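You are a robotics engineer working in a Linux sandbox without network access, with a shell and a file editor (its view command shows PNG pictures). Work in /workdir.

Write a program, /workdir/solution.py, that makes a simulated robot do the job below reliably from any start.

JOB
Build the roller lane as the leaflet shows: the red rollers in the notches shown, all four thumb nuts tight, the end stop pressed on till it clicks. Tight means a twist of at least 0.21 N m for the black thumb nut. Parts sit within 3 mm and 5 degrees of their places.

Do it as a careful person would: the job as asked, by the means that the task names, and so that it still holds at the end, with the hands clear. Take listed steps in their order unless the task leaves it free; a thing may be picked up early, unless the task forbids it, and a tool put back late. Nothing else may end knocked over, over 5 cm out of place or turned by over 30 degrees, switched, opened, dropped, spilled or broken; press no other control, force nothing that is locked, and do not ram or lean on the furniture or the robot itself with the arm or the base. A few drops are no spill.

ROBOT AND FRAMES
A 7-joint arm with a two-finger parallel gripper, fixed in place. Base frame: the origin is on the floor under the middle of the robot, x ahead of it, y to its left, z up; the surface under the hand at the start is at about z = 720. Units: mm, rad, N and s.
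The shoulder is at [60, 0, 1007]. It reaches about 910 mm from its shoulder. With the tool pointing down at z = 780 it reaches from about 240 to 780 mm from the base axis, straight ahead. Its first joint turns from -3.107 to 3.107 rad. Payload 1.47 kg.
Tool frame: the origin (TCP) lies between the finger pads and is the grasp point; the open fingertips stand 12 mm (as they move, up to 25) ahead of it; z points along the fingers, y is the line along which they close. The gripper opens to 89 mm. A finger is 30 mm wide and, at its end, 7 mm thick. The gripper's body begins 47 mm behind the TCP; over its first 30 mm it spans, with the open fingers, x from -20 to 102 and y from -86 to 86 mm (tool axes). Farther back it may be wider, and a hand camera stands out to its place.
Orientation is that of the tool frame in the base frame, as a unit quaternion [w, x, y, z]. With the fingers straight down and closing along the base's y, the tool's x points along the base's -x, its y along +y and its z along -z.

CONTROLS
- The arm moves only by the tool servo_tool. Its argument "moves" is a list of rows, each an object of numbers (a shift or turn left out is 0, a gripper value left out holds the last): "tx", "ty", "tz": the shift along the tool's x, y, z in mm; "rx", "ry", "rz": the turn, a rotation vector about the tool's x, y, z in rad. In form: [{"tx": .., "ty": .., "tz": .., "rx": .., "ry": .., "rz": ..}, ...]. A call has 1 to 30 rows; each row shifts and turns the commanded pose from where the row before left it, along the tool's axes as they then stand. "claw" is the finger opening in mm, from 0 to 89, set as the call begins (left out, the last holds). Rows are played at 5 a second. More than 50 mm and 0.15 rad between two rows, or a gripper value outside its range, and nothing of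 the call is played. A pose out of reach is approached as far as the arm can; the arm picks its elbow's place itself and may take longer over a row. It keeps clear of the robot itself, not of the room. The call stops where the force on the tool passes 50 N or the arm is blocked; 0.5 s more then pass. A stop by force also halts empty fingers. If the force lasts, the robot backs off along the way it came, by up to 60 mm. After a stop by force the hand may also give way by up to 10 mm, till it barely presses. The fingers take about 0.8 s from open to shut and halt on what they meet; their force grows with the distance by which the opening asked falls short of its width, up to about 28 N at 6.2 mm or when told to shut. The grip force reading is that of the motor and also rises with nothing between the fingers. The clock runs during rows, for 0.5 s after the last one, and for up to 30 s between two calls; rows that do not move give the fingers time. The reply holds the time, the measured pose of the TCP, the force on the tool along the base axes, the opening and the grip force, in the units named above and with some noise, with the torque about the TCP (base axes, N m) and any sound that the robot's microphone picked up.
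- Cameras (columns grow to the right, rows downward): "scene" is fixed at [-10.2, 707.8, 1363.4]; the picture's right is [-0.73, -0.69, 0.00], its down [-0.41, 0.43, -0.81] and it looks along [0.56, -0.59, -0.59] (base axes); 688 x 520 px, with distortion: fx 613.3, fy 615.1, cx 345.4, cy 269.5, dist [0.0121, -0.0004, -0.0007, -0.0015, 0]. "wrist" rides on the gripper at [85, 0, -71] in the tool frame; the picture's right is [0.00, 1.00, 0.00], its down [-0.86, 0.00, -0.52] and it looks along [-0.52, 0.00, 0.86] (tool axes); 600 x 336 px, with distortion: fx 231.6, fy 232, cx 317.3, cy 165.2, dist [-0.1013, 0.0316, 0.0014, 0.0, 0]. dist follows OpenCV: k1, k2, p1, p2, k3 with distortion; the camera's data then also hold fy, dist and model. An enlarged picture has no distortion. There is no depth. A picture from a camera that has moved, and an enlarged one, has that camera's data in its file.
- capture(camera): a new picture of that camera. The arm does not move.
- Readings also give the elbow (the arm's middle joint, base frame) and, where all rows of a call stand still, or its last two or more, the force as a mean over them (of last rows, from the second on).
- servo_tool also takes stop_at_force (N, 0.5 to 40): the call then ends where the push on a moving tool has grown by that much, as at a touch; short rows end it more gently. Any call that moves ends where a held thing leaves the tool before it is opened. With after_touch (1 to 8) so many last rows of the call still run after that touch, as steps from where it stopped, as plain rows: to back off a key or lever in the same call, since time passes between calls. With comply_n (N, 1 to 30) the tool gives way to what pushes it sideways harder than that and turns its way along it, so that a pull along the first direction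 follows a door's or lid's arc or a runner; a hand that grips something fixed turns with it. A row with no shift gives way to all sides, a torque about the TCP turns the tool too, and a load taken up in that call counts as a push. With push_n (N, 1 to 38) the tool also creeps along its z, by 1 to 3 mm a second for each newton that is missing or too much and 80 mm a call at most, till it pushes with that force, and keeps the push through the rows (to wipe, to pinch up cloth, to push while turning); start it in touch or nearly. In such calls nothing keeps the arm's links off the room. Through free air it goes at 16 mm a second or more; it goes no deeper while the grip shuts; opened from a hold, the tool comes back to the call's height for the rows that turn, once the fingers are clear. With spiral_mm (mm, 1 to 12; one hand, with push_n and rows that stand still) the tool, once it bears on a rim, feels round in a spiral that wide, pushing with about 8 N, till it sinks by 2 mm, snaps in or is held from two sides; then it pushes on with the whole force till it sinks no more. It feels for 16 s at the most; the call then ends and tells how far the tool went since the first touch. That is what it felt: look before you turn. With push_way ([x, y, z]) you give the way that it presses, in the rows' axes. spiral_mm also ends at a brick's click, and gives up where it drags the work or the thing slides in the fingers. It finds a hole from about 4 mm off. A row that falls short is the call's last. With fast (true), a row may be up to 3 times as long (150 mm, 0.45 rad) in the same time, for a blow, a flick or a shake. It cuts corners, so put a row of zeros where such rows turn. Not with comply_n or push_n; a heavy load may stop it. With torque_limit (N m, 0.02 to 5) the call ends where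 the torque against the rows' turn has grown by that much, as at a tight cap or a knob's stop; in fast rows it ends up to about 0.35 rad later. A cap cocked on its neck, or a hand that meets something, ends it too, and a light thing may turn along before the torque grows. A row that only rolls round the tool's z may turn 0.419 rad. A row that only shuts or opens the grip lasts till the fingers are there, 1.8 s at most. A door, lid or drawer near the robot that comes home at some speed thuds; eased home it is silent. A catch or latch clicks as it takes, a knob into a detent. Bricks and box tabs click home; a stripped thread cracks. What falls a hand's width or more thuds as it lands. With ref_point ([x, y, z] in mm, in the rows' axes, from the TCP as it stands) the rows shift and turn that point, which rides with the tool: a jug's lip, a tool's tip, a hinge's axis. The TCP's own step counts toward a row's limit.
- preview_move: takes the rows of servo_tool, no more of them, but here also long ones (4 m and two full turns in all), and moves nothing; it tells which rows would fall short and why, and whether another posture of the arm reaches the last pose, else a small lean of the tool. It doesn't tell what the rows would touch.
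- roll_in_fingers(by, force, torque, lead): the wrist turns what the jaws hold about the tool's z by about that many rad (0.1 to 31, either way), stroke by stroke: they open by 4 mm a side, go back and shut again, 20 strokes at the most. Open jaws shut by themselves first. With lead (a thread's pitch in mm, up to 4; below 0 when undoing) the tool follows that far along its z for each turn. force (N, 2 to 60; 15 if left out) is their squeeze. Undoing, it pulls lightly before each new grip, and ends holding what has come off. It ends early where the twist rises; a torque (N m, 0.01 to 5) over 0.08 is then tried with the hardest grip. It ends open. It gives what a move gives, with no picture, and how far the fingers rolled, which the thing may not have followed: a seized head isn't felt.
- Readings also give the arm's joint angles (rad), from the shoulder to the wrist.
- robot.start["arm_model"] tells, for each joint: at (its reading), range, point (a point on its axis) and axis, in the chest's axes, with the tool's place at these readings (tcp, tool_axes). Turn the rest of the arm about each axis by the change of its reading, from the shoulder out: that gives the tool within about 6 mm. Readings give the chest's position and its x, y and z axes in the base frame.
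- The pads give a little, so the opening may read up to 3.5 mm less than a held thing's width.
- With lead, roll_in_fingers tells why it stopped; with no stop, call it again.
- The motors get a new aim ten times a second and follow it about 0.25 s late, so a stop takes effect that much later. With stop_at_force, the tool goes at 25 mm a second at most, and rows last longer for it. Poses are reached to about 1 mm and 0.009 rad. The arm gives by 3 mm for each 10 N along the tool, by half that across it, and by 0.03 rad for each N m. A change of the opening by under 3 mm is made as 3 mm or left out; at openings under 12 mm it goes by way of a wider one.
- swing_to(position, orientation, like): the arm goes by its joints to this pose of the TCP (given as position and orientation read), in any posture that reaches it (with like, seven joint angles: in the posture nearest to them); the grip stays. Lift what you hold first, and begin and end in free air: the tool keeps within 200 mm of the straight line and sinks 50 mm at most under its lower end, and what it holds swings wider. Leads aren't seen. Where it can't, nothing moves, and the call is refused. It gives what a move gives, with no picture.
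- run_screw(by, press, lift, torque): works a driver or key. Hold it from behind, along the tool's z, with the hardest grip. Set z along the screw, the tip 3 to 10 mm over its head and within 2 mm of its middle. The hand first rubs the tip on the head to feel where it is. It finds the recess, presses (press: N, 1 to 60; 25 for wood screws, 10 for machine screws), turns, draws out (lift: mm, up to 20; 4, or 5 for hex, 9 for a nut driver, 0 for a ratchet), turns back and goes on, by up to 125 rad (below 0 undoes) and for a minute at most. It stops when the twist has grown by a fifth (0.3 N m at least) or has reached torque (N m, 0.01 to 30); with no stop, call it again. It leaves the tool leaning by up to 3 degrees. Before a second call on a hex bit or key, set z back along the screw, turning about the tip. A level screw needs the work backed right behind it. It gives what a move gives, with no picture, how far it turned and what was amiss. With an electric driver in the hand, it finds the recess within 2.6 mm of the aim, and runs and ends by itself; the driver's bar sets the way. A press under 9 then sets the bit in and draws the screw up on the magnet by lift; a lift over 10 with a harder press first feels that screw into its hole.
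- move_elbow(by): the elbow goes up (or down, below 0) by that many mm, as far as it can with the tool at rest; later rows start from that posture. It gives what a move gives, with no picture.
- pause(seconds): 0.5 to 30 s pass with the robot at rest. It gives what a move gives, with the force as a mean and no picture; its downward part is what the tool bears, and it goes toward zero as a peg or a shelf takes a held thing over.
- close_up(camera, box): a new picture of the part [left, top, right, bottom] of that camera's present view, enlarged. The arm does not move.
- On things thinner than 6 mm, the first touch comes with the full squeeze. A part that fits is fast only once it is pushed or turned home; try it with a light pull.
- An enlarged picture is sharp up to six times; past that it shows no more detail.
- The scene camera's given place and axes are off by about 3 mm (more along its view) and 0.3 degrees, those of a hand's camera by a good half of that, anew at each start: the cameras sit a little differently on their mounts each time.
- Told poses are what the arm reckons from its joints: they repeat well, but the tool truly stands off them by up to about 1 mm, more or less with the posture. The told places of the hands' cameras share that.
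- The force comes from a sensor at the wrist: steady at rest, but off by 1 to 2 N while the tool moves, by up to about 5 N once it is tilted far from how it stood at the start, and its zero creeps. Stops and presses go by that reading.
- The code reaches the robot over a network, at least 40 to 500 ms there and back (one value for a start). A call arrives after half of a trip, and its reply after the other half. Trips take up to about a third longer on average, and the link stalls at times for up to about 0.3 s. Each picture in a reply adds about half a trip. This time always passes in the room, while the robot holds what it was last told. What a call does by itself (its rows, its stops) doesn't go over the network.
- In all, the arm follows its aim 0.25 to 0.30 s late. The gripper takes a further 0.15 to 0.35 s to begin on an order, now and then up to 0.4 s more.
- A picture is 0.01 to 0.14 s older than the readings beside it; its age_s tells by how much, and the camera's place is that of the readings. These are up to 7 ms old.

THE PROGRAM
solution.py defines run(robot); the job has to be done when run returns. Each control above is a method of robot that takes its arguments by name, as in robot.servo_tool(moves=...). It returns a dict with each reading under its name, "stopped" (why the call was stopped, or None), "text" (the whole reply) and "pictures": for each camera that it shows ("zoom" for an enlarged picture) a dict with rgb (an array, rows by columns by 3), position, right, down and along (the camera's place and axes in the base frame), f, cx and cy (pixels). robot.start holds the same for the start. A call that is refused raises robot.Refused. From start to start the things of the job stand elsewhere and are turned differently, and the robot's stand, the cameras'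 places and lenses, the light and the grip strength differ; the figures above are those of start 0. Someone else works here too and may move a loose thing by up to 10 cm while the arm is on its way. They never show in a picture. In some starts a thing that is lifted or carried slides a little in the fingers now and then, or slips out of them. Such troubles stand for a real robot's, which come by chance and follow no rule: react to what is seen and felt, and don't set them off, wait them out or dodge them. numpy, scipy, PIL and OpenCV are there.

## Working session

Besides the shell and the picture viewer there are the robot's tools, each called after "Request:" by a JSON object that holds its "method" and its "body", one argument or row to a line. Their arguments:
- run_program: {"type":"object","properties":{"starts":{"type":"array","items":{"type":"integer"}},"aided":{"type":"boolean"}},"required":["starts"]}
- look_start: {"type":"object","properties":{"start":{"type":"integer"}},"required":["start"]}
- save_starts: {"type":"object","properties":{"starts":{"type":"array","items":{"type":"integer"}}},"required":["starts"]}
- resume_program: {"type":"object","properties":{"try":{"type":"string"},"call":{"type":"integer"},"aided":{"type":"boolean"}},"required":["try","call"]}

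Start 0 reads:
clock: 0.0
position: [376.7, 78.4, 1064.3]
orientation: [0.001, 0.0, 1.0, 0.001]
ft_force: [0.0, 0.0, 0.0]
moment: [0.0, 0.0, 0.0]
opening: 88.8
grasp_force: 0.0
joint angles: [1.216, -0.735, -0.674, 2.224, -0.433, 1.536, -2.443]
elbow: [33.0, -166.9, 1252.1]
chest position: [-0.2, -0.0, 1007.0]
chest axes: [[1.0, -0.0002, 0.0], [0.0002, 1.0, 0.0], [0.0, 0.0, 1.0]]
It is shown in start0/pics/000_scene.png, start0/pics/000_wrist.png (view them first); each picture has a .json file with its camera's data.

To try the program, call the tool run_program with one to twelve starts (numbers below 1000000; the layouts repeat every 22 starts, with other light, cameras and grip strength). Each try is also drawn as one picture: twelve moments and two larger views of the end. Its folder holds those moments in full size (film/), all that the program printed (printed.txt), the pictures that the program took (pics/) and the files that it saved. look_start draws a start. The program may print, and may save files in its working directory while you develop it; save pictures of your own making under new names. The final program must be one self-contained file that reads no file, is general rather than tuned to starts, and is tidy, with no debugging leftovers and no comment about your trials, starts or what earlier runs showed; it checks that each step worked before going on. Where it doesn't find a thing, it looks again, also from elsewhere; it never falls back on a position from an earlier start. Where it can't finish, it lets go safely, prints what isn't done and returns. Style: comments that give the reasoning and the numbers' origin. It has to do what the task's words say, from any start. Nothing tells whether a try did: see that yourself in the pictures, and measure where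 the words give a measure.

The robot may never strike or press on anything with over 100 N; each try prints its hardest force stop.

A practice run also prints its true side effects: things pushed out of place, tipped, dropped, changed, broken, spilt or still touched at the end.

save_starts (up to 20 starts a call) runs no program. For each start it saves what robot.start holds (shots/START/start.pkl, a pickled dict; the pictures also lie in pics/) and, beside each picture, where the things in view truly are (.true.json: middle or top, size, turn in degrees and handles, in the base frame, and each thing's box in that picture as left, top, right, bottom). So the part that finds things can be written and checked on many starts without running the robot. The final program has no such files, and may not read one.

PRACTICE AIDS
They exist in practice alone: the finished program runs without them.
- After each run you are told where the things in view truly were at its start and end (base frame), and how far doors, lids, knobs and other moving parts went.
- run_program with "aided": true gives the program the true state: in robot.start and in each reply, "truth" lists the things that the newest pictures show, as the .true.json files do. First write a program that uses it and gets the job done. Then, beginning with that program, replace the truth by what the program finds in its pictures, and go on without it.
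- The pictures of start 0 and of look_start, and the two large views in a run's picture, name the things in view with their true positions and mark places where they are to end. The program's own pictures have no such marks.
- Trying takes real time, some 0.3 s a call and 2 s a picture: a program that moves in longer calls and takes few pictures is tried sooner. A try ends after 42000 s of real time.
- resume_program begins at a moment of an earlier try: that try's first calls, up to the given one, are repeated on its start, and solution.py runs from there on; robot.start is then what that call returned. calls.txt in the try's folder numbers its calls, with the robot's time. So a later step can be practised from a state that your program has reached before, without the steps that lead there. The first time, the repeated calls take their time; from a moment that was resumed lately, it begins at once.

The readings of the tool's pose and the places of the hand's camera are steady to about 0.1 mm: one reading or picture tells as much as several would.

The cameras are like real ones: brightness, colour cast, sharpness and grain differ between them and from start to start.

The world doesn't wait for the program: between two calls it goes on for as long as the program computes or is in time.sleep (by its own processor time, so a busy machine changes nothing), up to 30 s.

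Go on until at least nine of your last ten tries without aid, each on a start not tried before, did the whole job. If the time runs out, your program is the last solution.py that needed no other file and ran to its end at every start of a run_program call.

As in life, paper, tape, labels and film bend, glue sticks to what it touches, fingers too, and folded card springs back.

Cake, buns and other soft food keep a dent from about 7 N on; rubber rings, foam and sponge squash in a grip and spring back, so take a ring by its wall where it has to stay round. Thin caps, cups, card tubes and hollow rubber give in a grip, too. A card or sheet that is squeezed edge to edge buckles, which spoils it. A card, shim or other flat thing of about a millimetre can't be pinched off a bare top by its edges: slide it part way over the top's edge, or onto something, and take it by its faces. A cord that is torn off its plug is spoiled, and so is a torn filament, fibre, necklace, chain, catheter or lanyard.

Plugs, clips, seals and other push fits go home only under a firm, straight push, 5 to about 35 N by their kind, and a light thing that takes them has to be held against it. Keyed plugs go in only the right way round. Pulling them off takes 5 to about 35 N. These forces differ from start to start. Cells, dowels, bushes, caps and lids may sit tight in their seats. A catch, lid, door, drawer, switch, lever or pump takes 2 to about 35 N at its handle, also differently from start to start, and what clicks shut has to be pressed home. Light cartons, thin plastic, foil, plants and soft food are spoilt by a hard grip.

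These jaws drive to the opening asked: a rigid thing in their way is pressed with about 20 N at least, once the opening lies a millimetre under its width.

```bash
cd /workdir; ls -laR . | head -50; cat start0/pics/*.json; nproc; free -g; python3 -c "import cv2, scipy, numpy, sys; print(cv2.__version__, scipy.__version__, numpy.__version__, sys.version)"
```

```text
.:
total 16
drwxr-xr-x  4 agent agent 4096 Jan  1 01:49 .
drwxr-xr-x 22 root  root  4096 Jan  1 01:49 ..
drwxr-xr-x  2 agent agent 4096 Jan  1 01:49 pics
drwxr-xr-x  3 agent agent 4096 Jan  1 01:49 start0

./pics:
total 8
drwxr-xr-x 2 agent agent 4096 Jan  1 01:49 .
drwxr-xr-x 4 agent agent 4096 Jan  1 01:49 ..

./start0:
total 12
drwxr-xr-x 3 agent agent 4096 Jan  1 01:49 .
drwxr-xr-x 4 agent agent 4096 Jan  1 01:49 ..
drwxr-xr-x 2 agent agent 4096 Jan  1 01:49 pics

./start0/pics:
total 880
drwxr-xr-x 2 agent agent   4096 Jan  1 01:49 .
drwxr-xr-x 3 agent agent   4096 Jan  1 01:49 ..
-rw-r--r-- 1 agent agent    277 Jan  1  1970 000_scene.json
-rw-r--r-- 1 agent agent 543772 Jan  1  1970 000_scene.png
-rw-r--r-- 1 agent agent    268 Jan  1  1970 000_wrist.json
-rw-r--r-- 1 agent agent 338511 Jan  1  1970 000_wrist.png
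{"position": [-10.2, 707.8, 1363.4], "right": [-0.7256, -0.6881, 0.0], "down": [-0.4052, 0.4273, -0.8082], "along": [0.5561, -0.5864, -0.5889], "f": 613.3, "cx": 345.4, "cy": 269.5, "fy": 615.1, "dist": [0.0121, -0.0004, -0.0007, -0.0015, 0], "model": "radial", "age_s": 0.101}{"position": [291.6, 78.4, 1134.3], "right": [-0.0002, 1.0, -0.0006], "down": [0.8545, 0.0005, 0.5193], "along": [0.5193, -0.0005, -0.8545], "f": 231.6, "cx": 317.3, "cy": 165.2, "fy": 232.0, "dist": [-0.1013, 0.0316, 0.0014, 0.0, 0], "model": "radial", "age_s": 0.04}2
               total        used        free      shared  buff/cache   available
Mem:               3           0           3           0           0           3
Swap:              0           0           0
4.12.0 1.16.1 2.3.5 3.13.15 (main, Aug  5 2026, 12:25:43) [GCC 15.3.0]
```

View /workdir/start0/pics/000_scene.png

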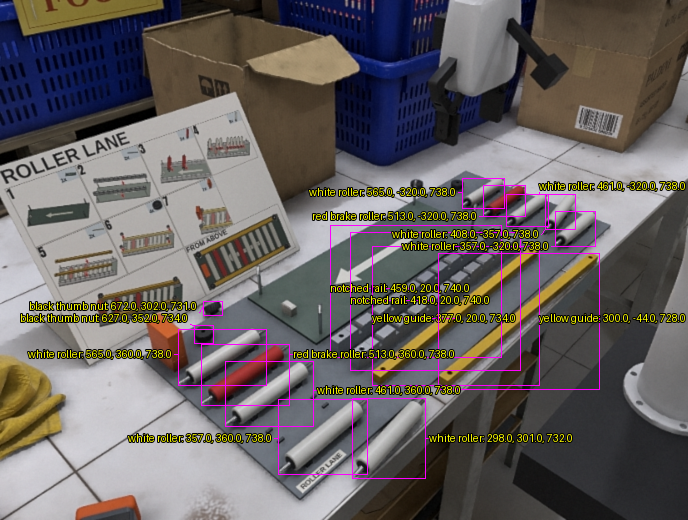

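View /workdir/start0/pics/000_wrist.png

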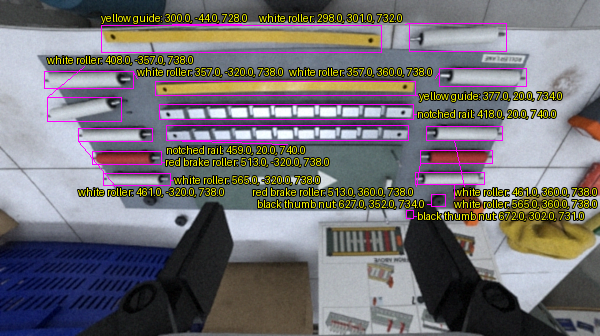

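Request:
{"method": "save_starts", "body": {
  "starts": [0,1,2,3,4,5,6,7,8,9,10,11]
}}

```text
shots/0: start.pkl, pics/000_scene.true.json, pics/000_wrist.true.json
shots/1: start.pkl, pics/000_scene.true.json, pics/000_wrist.true.json
shots/2: start.pkl, pics/000_scene.true.json, pics/000_wrist.true.json
shots/3: start.pkl, pics/000_scene.true.json, pics/000_wrist.true.json
shots/4: start.pkl, pics/000_scene.true.json, pics/000_wrist.true.json
shots/5: start.pkl, pics/000_scene.true.json, pics/000_wrist.true.json
shots/6: start.pkl, pics/000_scene.true.json, pics/000_wrist.true.json
shots/7: start.pkl, pics/000_scene.true.json, pics/000_wrist.true.json
shots/8: start.pkl, pics/000_scene.true.json, pics/000_wrist.true.json
shots/9: start.pkl, pics/000_scene.true.json, pics/000_wrist.true.json
shots/10: start.pkl, pics/000_scene.true.json, pics/000_wrist.true.json
shots/11: start.pkl, pics/000_scene.true.json, pics/000_wrist.true.json
```

```bash
cd /workdir; cat > solution.py <<'EOF'
def run(robot):
    s = robot.start
    print({k:v for k,v in s.items() if k!='pictures'})
    for box in ([0,80,310,370],[0,150,160,280],[130,90,270,210],[20,230,180,340],[160,180,310,300],[130,250,400,450],[380,160,620,330]):
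        r = robot.close_up(camera='scene', box=box)
        print(r['text'])
        print({k:(v.shape if k=='rgb' else v) for k,v in r['pictures']['zoom'].items()})
EOF
```

```text
(no output)
```

Request:
{"method": "run_program", "body": {
  "starts": [0],
  "aided": true
}}

```text
start 0: the program ran to its end; ended at 2 s after 7 calls; force stops 0; side effects: none; picture: runs/002_start0/film.png
truly, at the start (base frame, mm): notched rail middle [459.0, 20.0, 740.0], turned -90.0 degrees; yellow guide middle [377.0, 20.0, 734.0], turned -90.0 degrees; notched rail middle [418.0, 20.0, 740.0], turned -90.0 degrees; yellow guide middle [300.0, -44.0, 728.0], turned -92.0 degrees; white roller middle [461.0, 360.0, 738.0], turned -90.0 degrees; red brake roller middle [513.0, -320.0, 738.0], turned -90.0 degrees; white roller middle [357.0, 360.0, 738.0], turned -90.0 degrees; white roller middle [408.0, -357.0, 738.0], turned 99.0 degrees; red brake roller middle [513.0, 360.0, 738.0], turned -90.0 degrees; white roller middle [565.0, -320.0, 738.0], turned -90.0 degrees; white roller middle [298.0, 301.0, 732.0], turned 95.0 degrees; white roller middle [461.0, -320.0, 738.0], turned -90.0 degrees; white roller middle [565.0, 360.0, 738.0], turned -90.0 degrees; white roller middle [357.0, -320.0, 738.0], turned -90.0 degrees; black thumb nut middle [672.0, 302.0, 731.0], turned -114.0 degrees; black thumb nut middle [627.0, 352.0, 734.0], turned -90.0 degrees
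truly, at the end (base frame, mm): notched rail middle [459.0, 20.0, 740.0], turned -90.0 degrees; yellow guide middle [377.0, 20.0, 734.0], turned -90.0 degrees; notched rail middle [418.0, 20.0, 740.0], turned -90.0 degrees; yellow guide middle [300.0, -44.0, 728.0], turned -92.0 degrees; white roller middle [461.0, 360.0, 738.0], turned -90.0 degrees; red brake roller middle [513.0, -320.0, 738.0], turned -90.0 degrees; white roller middle [357.0, 360.0, 738.0], turned -90.0 degrees; white roller middle [408.0, -357.0, 738.0], turned 99.0 degrees; red brake roller middle [513.0, 360.0, 738.0], turned -90.0 degrees; white roller middle [565.0, -320.0, 738.0], turned -90.0 degrees; white roller middle [298.0, 301.0, 732.0], turned 95.0 degrees; white roller middle [461.0, -320.0, 738.0], turned -90.0 degrees; white roller middle [565.0, 360.0, 738.0], turned -90.0 degrees; white roller middle [357.0, -320.0, 738.0], turned -90.0 degrees; black thumb nut middle [672.0, 302.0, 731.0], turned -114.0 degrees; black thumb nut middle [627.0, 352.0, 734.0], turned -90.0 degrees
[376.4, 78.4, 207.0]], 'axis': [[0.0, 0.0, 1.0], [-0.9379, 0.347, 0.0], [-0.2328, -0.6291, 0.7417], [-0.5729, 0.7049, 0.4182], [0.7659, 0.6421, -0.0333], [-0.6425, 0.7663, -0.0005], [0.0019, 0.0009, -1.0]], 'slides': [False, False, False, False, False, False, False], 'tcp': [376.7, 78.5, 57.2], 'tool_axes': [[-1.0, 0.0, -0.0019], [0.0, 1.0, 0.0009], [0.0019, 0.0009, -1.0]]}}
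1.79 times; it has an f, cx and cy of its own
{'position': array([ -10.2,  707.8, 1363.4]), 'right': array([-0.7256, -0.6881,  0.    ]), 'down': array([-0.4052,  0.4273, -0.8082]), 'along': array([ 0.5561, -0.5864, -0.5889]), 'f': 1096.1, 'cx': 640.6, 'cy': 336.9, 'age_s': 0.067, 'rgb': (516, 688, 3)}
3.99 times; it has an f, cx and cy of its own
{'position': array([ -10.2,  707.8, 1363.4]), 'right': array([-0.7256, -0.6881,  0.    ]), 'down': array([-0.4052,  0.4273, -0.8082]), 'along': array([ 0.5561, -0.5864, -0.5889]), 'f': 2447.6, 'cx': 1397.6, 'cy': 473.9, 'age_s': 0.107, 'rgb': (516, 688, 3)}
4.32 times; it has an f, cx and cy of its own
{'position': array([ -10.2,  707.8, 1363.4]), 'right': array([-0.7256, -0.6881,  0.    ]), 'down': array([-0.4052,  0.4273, -0.8082]), 'along': array([ 0.5561, -0.5864, -0.5889]), 'f': 2648.1, 'cx': 969.7, 'cy': 771.0, 'age_s': 0.081, 'rgb': (516, 688, 3)}
4.34 times; it has an f, cx and cy of its own
{'position': array([ -10.2,  707.8, 1363.4]), 'right': array([-0.7256, -0.6881,  0.    ]), 'down': array([-0.4052,  0.4273, -0.8082]), 'along': array([ 0.5561, -0.5864, -0.5889]), 'f': 2661.9, 'cx': 1404.3, 'cy': 190.7, 'age_s': 0.101, 'rgb': (516, 688, 3)}
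4.32 times; it has an f, cx and cy of its own
{'position': array([ -10.2,  707.8, 1363.4]), 'right': array([-0.7256, -0.6881,  0.    ]), 'down': array([-0.4052,  0.4273, -0.8082]), 'along': array([ 0.5561, -0.5864, -0.5889]), 'f': 2648.1, 'cx': 819.6, 'cy': 384.7, 'age_s': 0.054, 'rgb': (516, 688, 3)}
2.55 times; it has an f, cx and cy of its own
{'position': array([ -10.2,  707.8, 1363.4]), 'right': array([-0.7256, -0.6881,  0.    ]), 'down': array([-0.4052,  0.4273, -0.8082]), 'along': array([ 0.5561, -0.5864, -0.5889]), 'f': 1566.3, 'cx': 548.2, 'cy': 52.9, 'age_s': 0.094, 'rgb': (516, 688, 3)}
2.87 times; it has an f, cx and cy of its own
{'position': array([ -10.2,  707.8, 1363.4]), 'right': array([-0.7256, -0.6881,  0.    ]), 'down': array([-0.4052,  0.4273, -0.8082]), 'along': array([ 0.5561, -0.5864, -0.5889]), 'f': 1758.7, 'cx': -99.3, 'cy': 327.9, 'age_s': 0.057, 'rgb': (516, 688, 3)}
```

```bash
cd /workdir; ls -R runs | head -50; cat runs/002_start0/printed.txt | head -c 6000; cat shots/0/pics/000_scene.true.json; ls shots/0/pics
```

```text
runs:
002_start0

runs/002_start0:
calls.txt
film
film.png
pics
printed.txt
solution.py

runs/002_start0/film:
00_0s.png
01_0s.png
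02_0s.png
03_0s.png
04_0s.png
05_0s.png
06_2s.png
07_2s.png
08_2s.png
09_2s.png
10_2s.png
11_2s.png

runs/002_start0/pics:
000_scene.json
000_scene.png
000_wrist.json
000_wrist.png
001_zoom.json
001_zoom.png
002_zoom.json
002_zoom.png
003_zoom.json
003_zoom.png
004_zoom.json
004_zoom.png
005_zoom.json
005_zoom.png
006_zoom.json
006_zoom.png
007_zoom.json
007_zoom.png
{'stopped': None, 'text': 'clock: 0.0\nposition: [376.7, 78.4, 1064.3]\norientation: [0.001, 0.0, 1.0, 0.001]\nft_force: [0.0, 0.0, 0.0]\nmoment: [0.0, 0.0, 0.0]\nopening: 88.8\ngrasp_force: 0.0\njoint angles: [1.216, -0.735, -0.674, 2.224, -0.433, 1.536, -2.443]\nelbow: [33.0, -166.9, 1252.1]\nchest position: [-0.2, -0.0, 1007.0]\nchest axes: [[1.0, -0.0002, 0.0], [0.0002, 1.0, 0.0], [0.0, 0.0, 1.0]]', 'clock': 0.0, 'position': [376.7, 78.4, 1064.3], 'orientation': [0.001, 0.0, 1.0, 0.001], 'ft_force': [0.0, 0.0, 0.0], 'moment': [0.0, 0.0, 0.0], 'opening': 88.8, 'grasp_force': 0.0, 'joint angles': [1.216, -0.735, -0.674, 2.224, -0.433, 1.536, -2.443], 'elbow': [33.0, -166.9, 1252.1], 'chest position': [-0.2, -0.0, 1007.0], 'chest axes': [[1.0, -0.0002, 0.0], [0.0002, 1.0, 0.0], [0.0, 0.0, 1.0]], 'truth': [{'name': 'notched rail', 'centre': [459.0, 20.0, 740.0], 'size': [440.0, 16.0, 28.0], 'yaw': -90.0, 'tilt': 0, 'foot_top_z': [726.0, 754.0]}, {'name': 'yellow guide', 'centre': [377.0, 20.0, 734.0], 'size': [440.0, 16.0, 16.0], 'yaw': -90.0, 'tilt': 0, 'foot_top_z': [726.0, 742.0]}, {'name': 'notched rail', 'centre': [418.0, 20.0, 740.0], 'size': [440.0, 16.0, 28.0], 'yaw': -90.0, 'tilt': 0, 'foot_top_z': [726.0, 754.0]}, {'name': 'yellow guide', 'centre': [300.0, -44.0, 728.0], 'size': [440.0, 16.0, 16.0], 'yaw': -92.0, 'tilt': 0, 'foot_top_z': [720.0, 736.0]}, {'name': 'white roller', 'centre': [461.0, 360.0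, 738.0], 'size': [154.0, 24.0, 24.0], 'yaw': -90.0, 'tilt': 2, 'foot_top_z': [726.0, 750.0]}, {'name': 'red brake roller', 'centre': [513.0, -320.0, 738.0], 'size': [154.0, 24.0, 24.0], 'yaw': -90.0, 'tilt': 2, 'foot_top_z': [726.0, 750.0]}, {'name': 'white roller', 'centre': [357.0, 360.0, 738.0], 'size': [154.0, 24.0, 24.0], 'yaw': -90.0, 'tilt': 2, 'foot_top_z': [726.0, 750.0]}, {'name': 'white roller', 'centre': [408.0, -357.0, 738.0], 'size': [154.0, 24.0, 24.0], 'yaw': 99.0, 'tilt': 7, 'foot_top_z': [724.0, 753.0]}, {'name': 'red brake roller', 'centre': [513.0, 360.0, 738.0], 'size': [154.0, 24.0, 24.0], 'yaw': -90.0, 'tilt': 2, 'foot_top_z': [726.0, 750.0]}, {'name': 'white roller', 'centre': [565.0, -320.0, 738.0], 'size': [154.0, 24.0, 24.0], 'yaw': -90.0, 'tilt': 2, 'foot_top_z': [726.0, 750.0]}, {'name': 'white roller', 'centre': [298.0, 301.0, 732.0], 'size': [154.0, 24.0, 24.0], 'yaw': 95.0, 'tilt': 0, 'foot_top_z': [720.0, 744.0]}, {'name': 'white roller', 'centre': [461.0, -320.0, 738.0], 'size': [154.0, 24.0, 24.0], 'yaw': -90.0, 'tilt': 2, 'foot_top_z': [726.0, 750.0]}, {'name': 'white roller', 'centre': [565.0, 360.0, 738.0], 'size': [154.0, 24.0, 24.0], 'yaw': -90.0, 'tilt': 2, 'foot_top_z': [726.0, 750.0]}, {'name': 'white roller', 'centre': [357.0, -320.0, 738.0], 'size': [154.0, 24.0, 24.0], 'yaw': -90.0, 'tilt': 2, 'foot_top_z': [726.0, 750.0]}, {'name': 'black thumb nut', 'centre': [672.0, 302.0, 731.0], 'size': [28.0, 28.0, 16.0], 'yaw': -114.0, 'tilt': 36, 'foot_top_z': [713.0, 748.0]}, {'name': 'black thumb nut', 'centre': [627.0, 352.0, 734.0], 'size': [28.0, 28.0, 16.0], 'yaw': -90.0, 'tilt': 0, 'foot_top_z': [726.0, 742.0]}], 'arm_model': {'at': [1.21649, -0.73531, -0.673, 2.22303, -0.43214, 1.53554, -2.44381], 'range': [[-3.05433, 3.05433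], [-2.02458, 2.05949], [-3.05433, 3.05433], [-0.05236, 3.15905], [-3.05433, 3.05433], [-1.65806, 3.10669], [-3.05433, 3.05433]], 'point': [[60.0, 0.0, 0.0], [60.0, 0.0, 0.0], [-8.2, -184.3, 217.3], [33.1, -167.1, 244.8], [318.0, 29.5, 303.8], [318.0, 29.5, 303.8], [376.4, 78.4, 207.0]], 'axis': [[0.0, 0.0, 1.0], [-0.9379, 0.347, 0.0], [-0.2328, -0.6291, 0.7417], [-0.5729, 0.7049, 0.4182], [0.7659, 0.6421, -0.0333], [-0.6425, 0.7663, -0.0005], [0.0019, 0.0009, -1.0]], 'slides': [False, False, False, False, False, False, False], 'tcp': [376.7, 78.5, 57.2], 'tool_axes': [[-1.0, 0.0, -0.0019], [0.0, 1.0, 0.0009], [0.0019, 0.0009, -1.0]]}}
1.79 times; it has an f, cx and cy of its own
{'position': array([ -10.2,  707.8, 1363.4]), 'right': array([-0.7256, -0.6881,  0.    ]), 'down': array([-0.4052,  0.4273, -0.8082]), 'along': array([ 0.5561, -0.5864, -0.5889]), 'f': 1096.1, 'cx': 640.6, 'cy': 336.9, 'age_s': 0.067, 'rgb': (516, 688, 3)}
3.99 times; it has an f, cx and cy of its own
{'position': array([ -10.2,  707.8, 1363.4]), 'right': array([-0.7256, -0.6881,  0.    ]), 'down': array([-0.4052,  0.4273, -0.8082]), 'along': array([ 0.5561, -0.5864, -0.5889]), 'f': 2447.6, 'cx': 1397.6, 'cy': 473.9, 'age_s': 0.107, 'rgb': (516, 688, 3)}
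4.32 times; it has an f, cx and cy of its own
{'position': array([ -10.2,  707.8, 1363.4]), 'right': array([-0.7256, -0.6881,  0.    ]), 'down': array([-0.4052,  0.4273, -0.8082]), 'along': array([ 0.5561, -0.5864, -0.5889]), 'f': 2648.1, 'cx': 969.7, 'cy': 771.0, 'age_s': 0.081, 'rgb': (516, 688, 3)}
4.34 times; it has an f, cx and cy of its own
{'position': array([ -10.2,  707.8, 1363.4]), 'right': array([-0.7256, -0.6881,  0.    ]), 'down': array([-0.4052,  0.4273, -0.8082]), 'along': array([ 0.5561, -0.5864, -0.5889]), 'f': 2661.9, 'cx': 1404.3, 'cy': 190.7, 'age_s': 0.101, 'rgb': (516, 688, 3)}
4.32 times; it has an f, cx and cy of its own
{'position': array([ -10.2,  707.8, 1363.4]), 'right': array([-0.7256, -0.6881,  0.    ]), 'down': array([-0.4052,  0.4273, -0.8082]), 'along': array([ 0.5561, -0.5864, -0.5889]), 'f': 2648.1, 'cx': 819.6, 'cy': 384.7, 'age_s': 0.054, 'rgb': (516, 688, 3)}
2.55 times; it has an f, cx and cy of its own
{'position': array([ -10.2,  707.8, 1363.4]), 'right': array([-0.7256, -0.6881,  0.    ]), 'down': array([-0.4052,  0.4273, -0.8082]), 'along': array([ 0.5561, -0.5864, -0.5889]), 'f': 1566.3, 'cx': 548.2, 'cy': 52.9, 'age_s': 0.094, 'rgb': (516, 688, 3)}
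2.87 times; it has an f, cx and cy of its own
{'position': array([ -10.2,  707.8, 1363.4]), 'right': array([-0.7256, -0.6881,  0.    ]), 'down': array([-0.4052,  0.4273, -0.8082]), 'along': array([ 0.5561, -0.5864, -0.5889]), 'f': 1758.7, 'cx': -99.3, 'cy': 327.9, 'age_s': 0.057, 'rgb': (516, 688, 3){"time_s": 0.0, "things": [{"name": "notched rail", "centre": [459.0, 20.0, 740.0], "size": [440.0, 16.0, 28.0], "yaw": -90.0, "tilt": 0, "foot_top_z": [726.0, 754.0], "box": [330, 225, 501, 357]}, {"name": "yellow guide", "centre": [377.0, 20.0, 734.0], "size": [440.0, 16.0, 16.0], "yaw": -90.0, "tilt": 0, "foot_top_z": [726.0, 742.0], "box": [372, 246, 539, 385]}, {"name": "notched rail", "centre": [418.0, 20.0, 740.0], "size": [440.0, 16.0, 28.0], "yaw": -90.0, "tilt": 0, "foot_top_z": [726.0, 754.0], "box": [350, 232, 520, 370]}, {"name": "yellow guide", "centre": [300.0, -44.0, 728.0], "size": [440.0, 16.0, 16.0], "yaw": -92.0, "tilt": 0, "foot_top_z": [720.0, 736.0], "box": [438, 253, 599, 389]}, {"name": "white roller", "centre": [461.0, 360.0, 738.0], "size": [154.0, 24.0, 24.0], "yaw": -90.0, "tilt": 2, "foot_top_z": [726.0, 750.0], "box": [225, 361, 313, 426]}, {"name": "red brake roller", "centre": [513.0, -320.0, 738.0], "size": [154.0, 24.0, 24.0], "yaw": -90.0, "tilt": 2, "foot_top_z": [726.0, 750.0], "box": [483, 185, 525, 216]}, {"name": "white roller", "centre": [357.0, 360.0, 738.0], "size": [154.0, 24.0, 24.0], "yaw": -90.0, "tilt": 2, "foot_top_z": [726.0, 750.0], "box": [278, 399, 367, 474]}, {"name": "white roller", "centre": [408.0, -357.0, 738.0], "size": [154.0, 24.0, 24.0], "yaw": 99.0, "tilt": 7, "foot_top_z": [724.0, 753.0], "box": [545, 194, 575, 229]}, {"name": "red brake roller", "centre": [513.0, 360.0, 738.0], "size": [154.0, 24.0, 24.0], "yaw":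 -90.0, "tilt": 2, "foot_top_z": [726.0, 750.0], "box": [201, 344, 289, 405]}, {"name": "white roller", "centre": [565.0, -320.0, 738.0], "size": [154.0, 24.0, 24.0], "yaw": -90.0, "tilt": 2, "foot_top_z": [726.0, 750.0], "box": [462, 178, 504, 208]}, {"name": "white roller", "centre": [298.0, 301.0, 732.0], "size": [154.0, 24.0, 24.0], "yaw": 95.0, "tilt": 0, "foot_top_z": [720.0, 744.0], "box": [352, 398, 425, 478]}, {"name": "white roller", "centre": [461.0, -320.0, 738.0], "size": [154.0, 24.0, 24.0], "yaw": -90.0, "tilt": 2, "foot_top_z": [726.0, 750.0], "box": [506, 194, 548, 226]}, {"name": "white roller", "centre": [565.0, 360.0, 738.0], "size": [154.0, 24.0, 24.0], "yaw": -90.0, "tilt": 2, "foot_top_z": [726.0, 750.0], "box": [178, 329, 266, 385]}, {"name": "white roller", "centre": [357.0, -320.0, 738.0], "size": [154.0, 24.0, 24.0], "yaw": -90.0, "tilt": 2, "foot_top_z": [726.0, 750.0], "box": [555, 211, 595, 246]}, {"name": "black thumb nut", "centre": [672.0, 302.0, 731.0], "size": [28.0, 28.0, 16.0], "yaw": -114.0, "tilt": 36, "foot_top_z": [713.0, 748.0], "box": [203, 301, 222, 315]}, {"name": "black thumb nut", "centre": [627.0, 352.0, 734.0], "size": [28.0, 28.0, 16.0], "yaw": -90.0, "tilt": 0, "foot_top_z": [726.0, 742.0], "box": [194, 325, 213, 343]}]}000_scene.json
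000_scene.png
000_scene.true.json
000_wrist.json
000_wrist.png
000_wrist.true.json
```

View /workdir/runs/002_start0/pics/001_zoom.png

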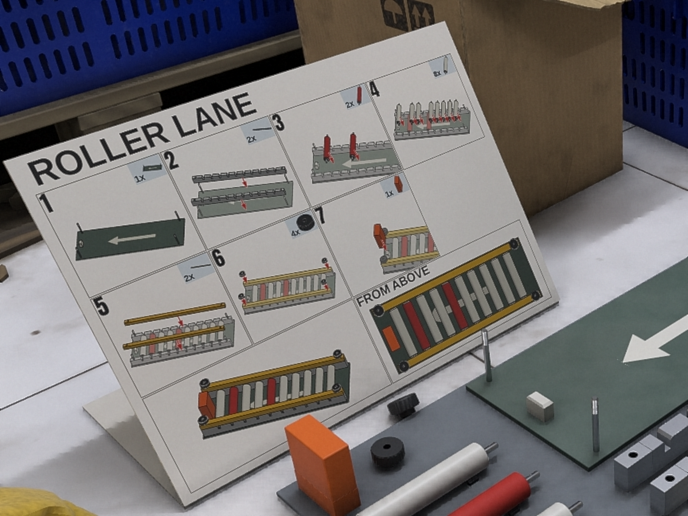

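View /workdir/runs/002_start0/pics/002_zoom.png

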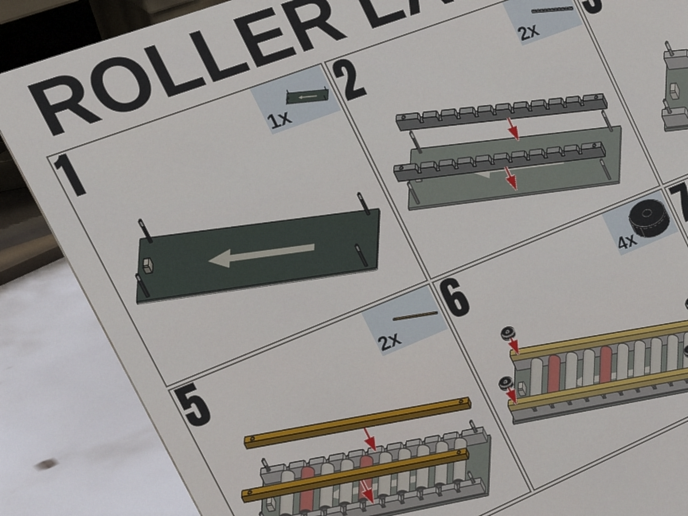

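View /workdir/runs/002_start0/pics/003_zoom.png

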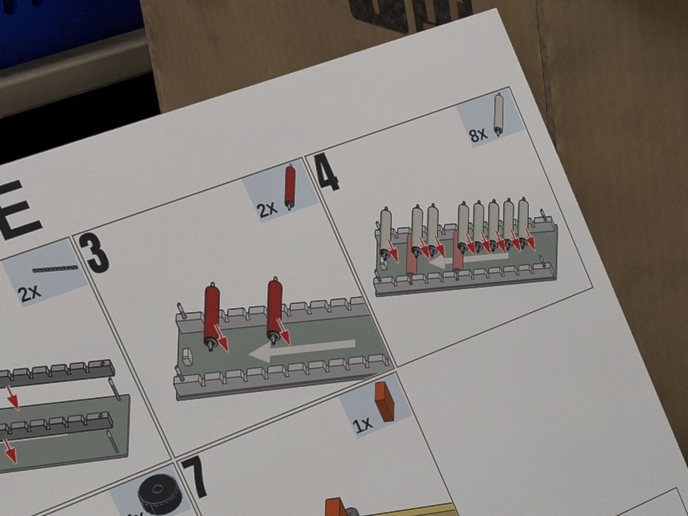

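View /workdir/runs/002_start0/pics/004_zoom.png

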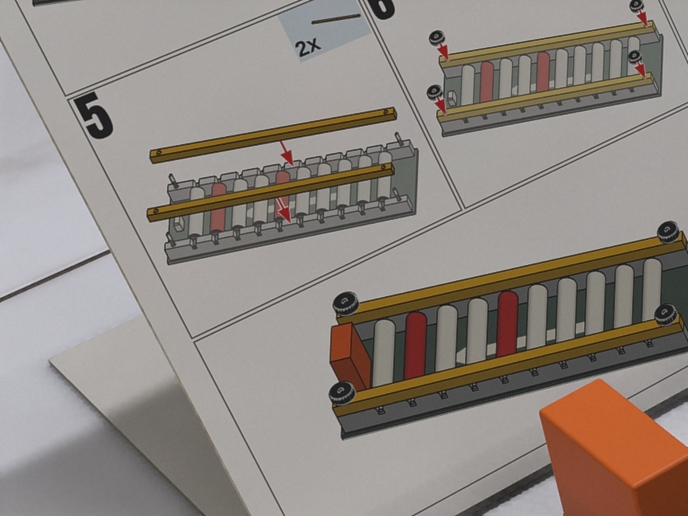

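View /workdir/runs/002_start0/pics/005_zoom.png

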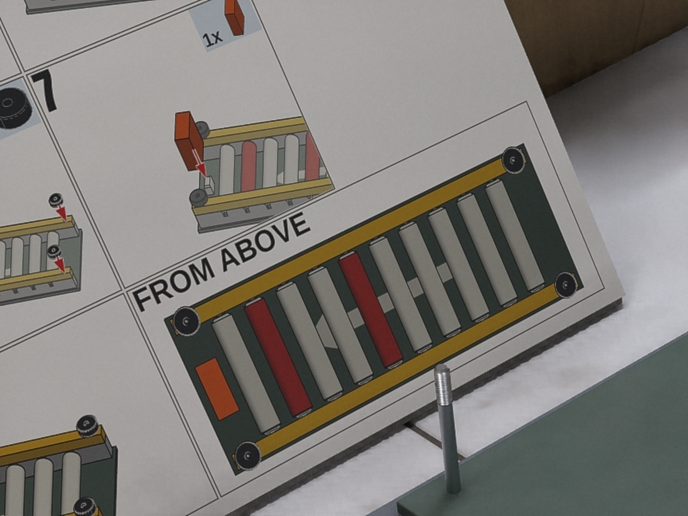

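View /workdir/runs/002_start0/pics/006_zoom.png

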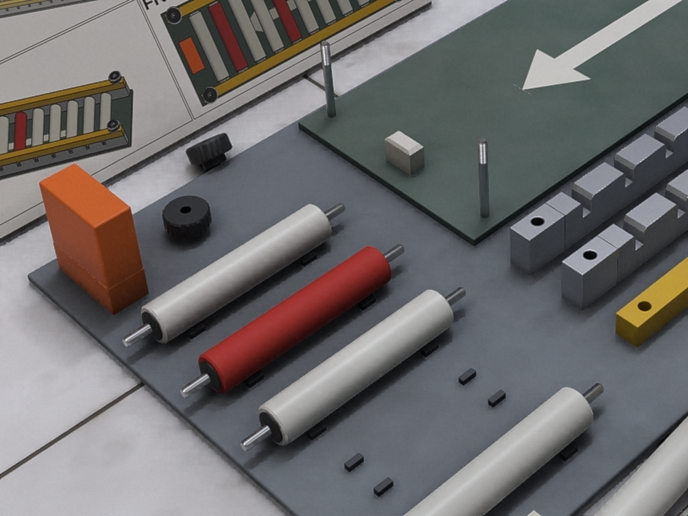

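View /workdir/runs/002_start0/pics/007_zoom.png

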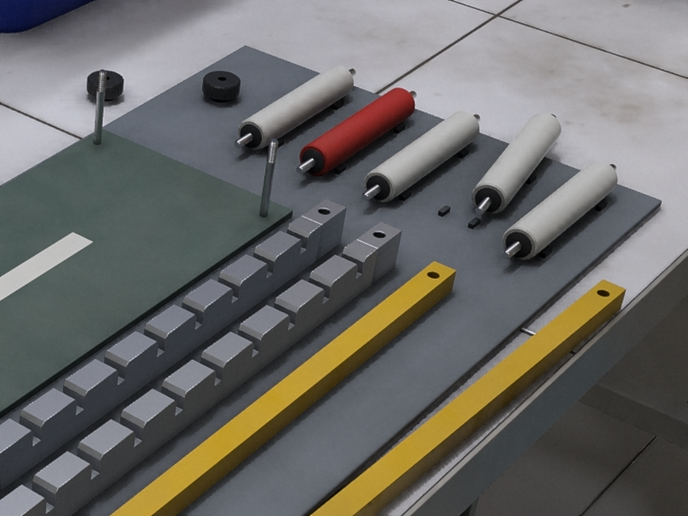

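```bash
cd /workdir; cat > mont.py <<'EOF'
import sys, pickle, numpy as np, cv2
from PIL import Image
def mont(ims, cols, name):
    h=max(i.shape[0] for i in ims); w=max(i.shape[1] for i in ims)
    rows=(len(ims)+cols-1)//cols
    M=np.zeros((rows*h,cols*w,3),np.uint8)
    for k,i in enumerate(ims):
        M[(k//cols)*h:(k//cols)*h+i.shape[0],(k%cols)*w:(k%cols)*w+i.shape[1]]=i[...,:3]
    Image.fromarray(M).save(name)
if __name__=='__main__':
    mont([np.array(Image.open(f).convert('RGB')) for f in sys.argv[3:]], int(sys.argv[2]), sys.argv[1])
EOF
mkdir -p v; python3 mont.py v/a.png 3 shots/{1,2,3,4,5,6}/pics/000_scene.png; python3 mont.py v/b.png 3 shots/{7,8,9,10,11,0}/pics/000_scene.png; python3 mont.py v/c.png 3 shots/{0,1,2,3,4,5,6,7,8,9,10,11}/pics/000_wrist.png
```

```text
(no output)
```

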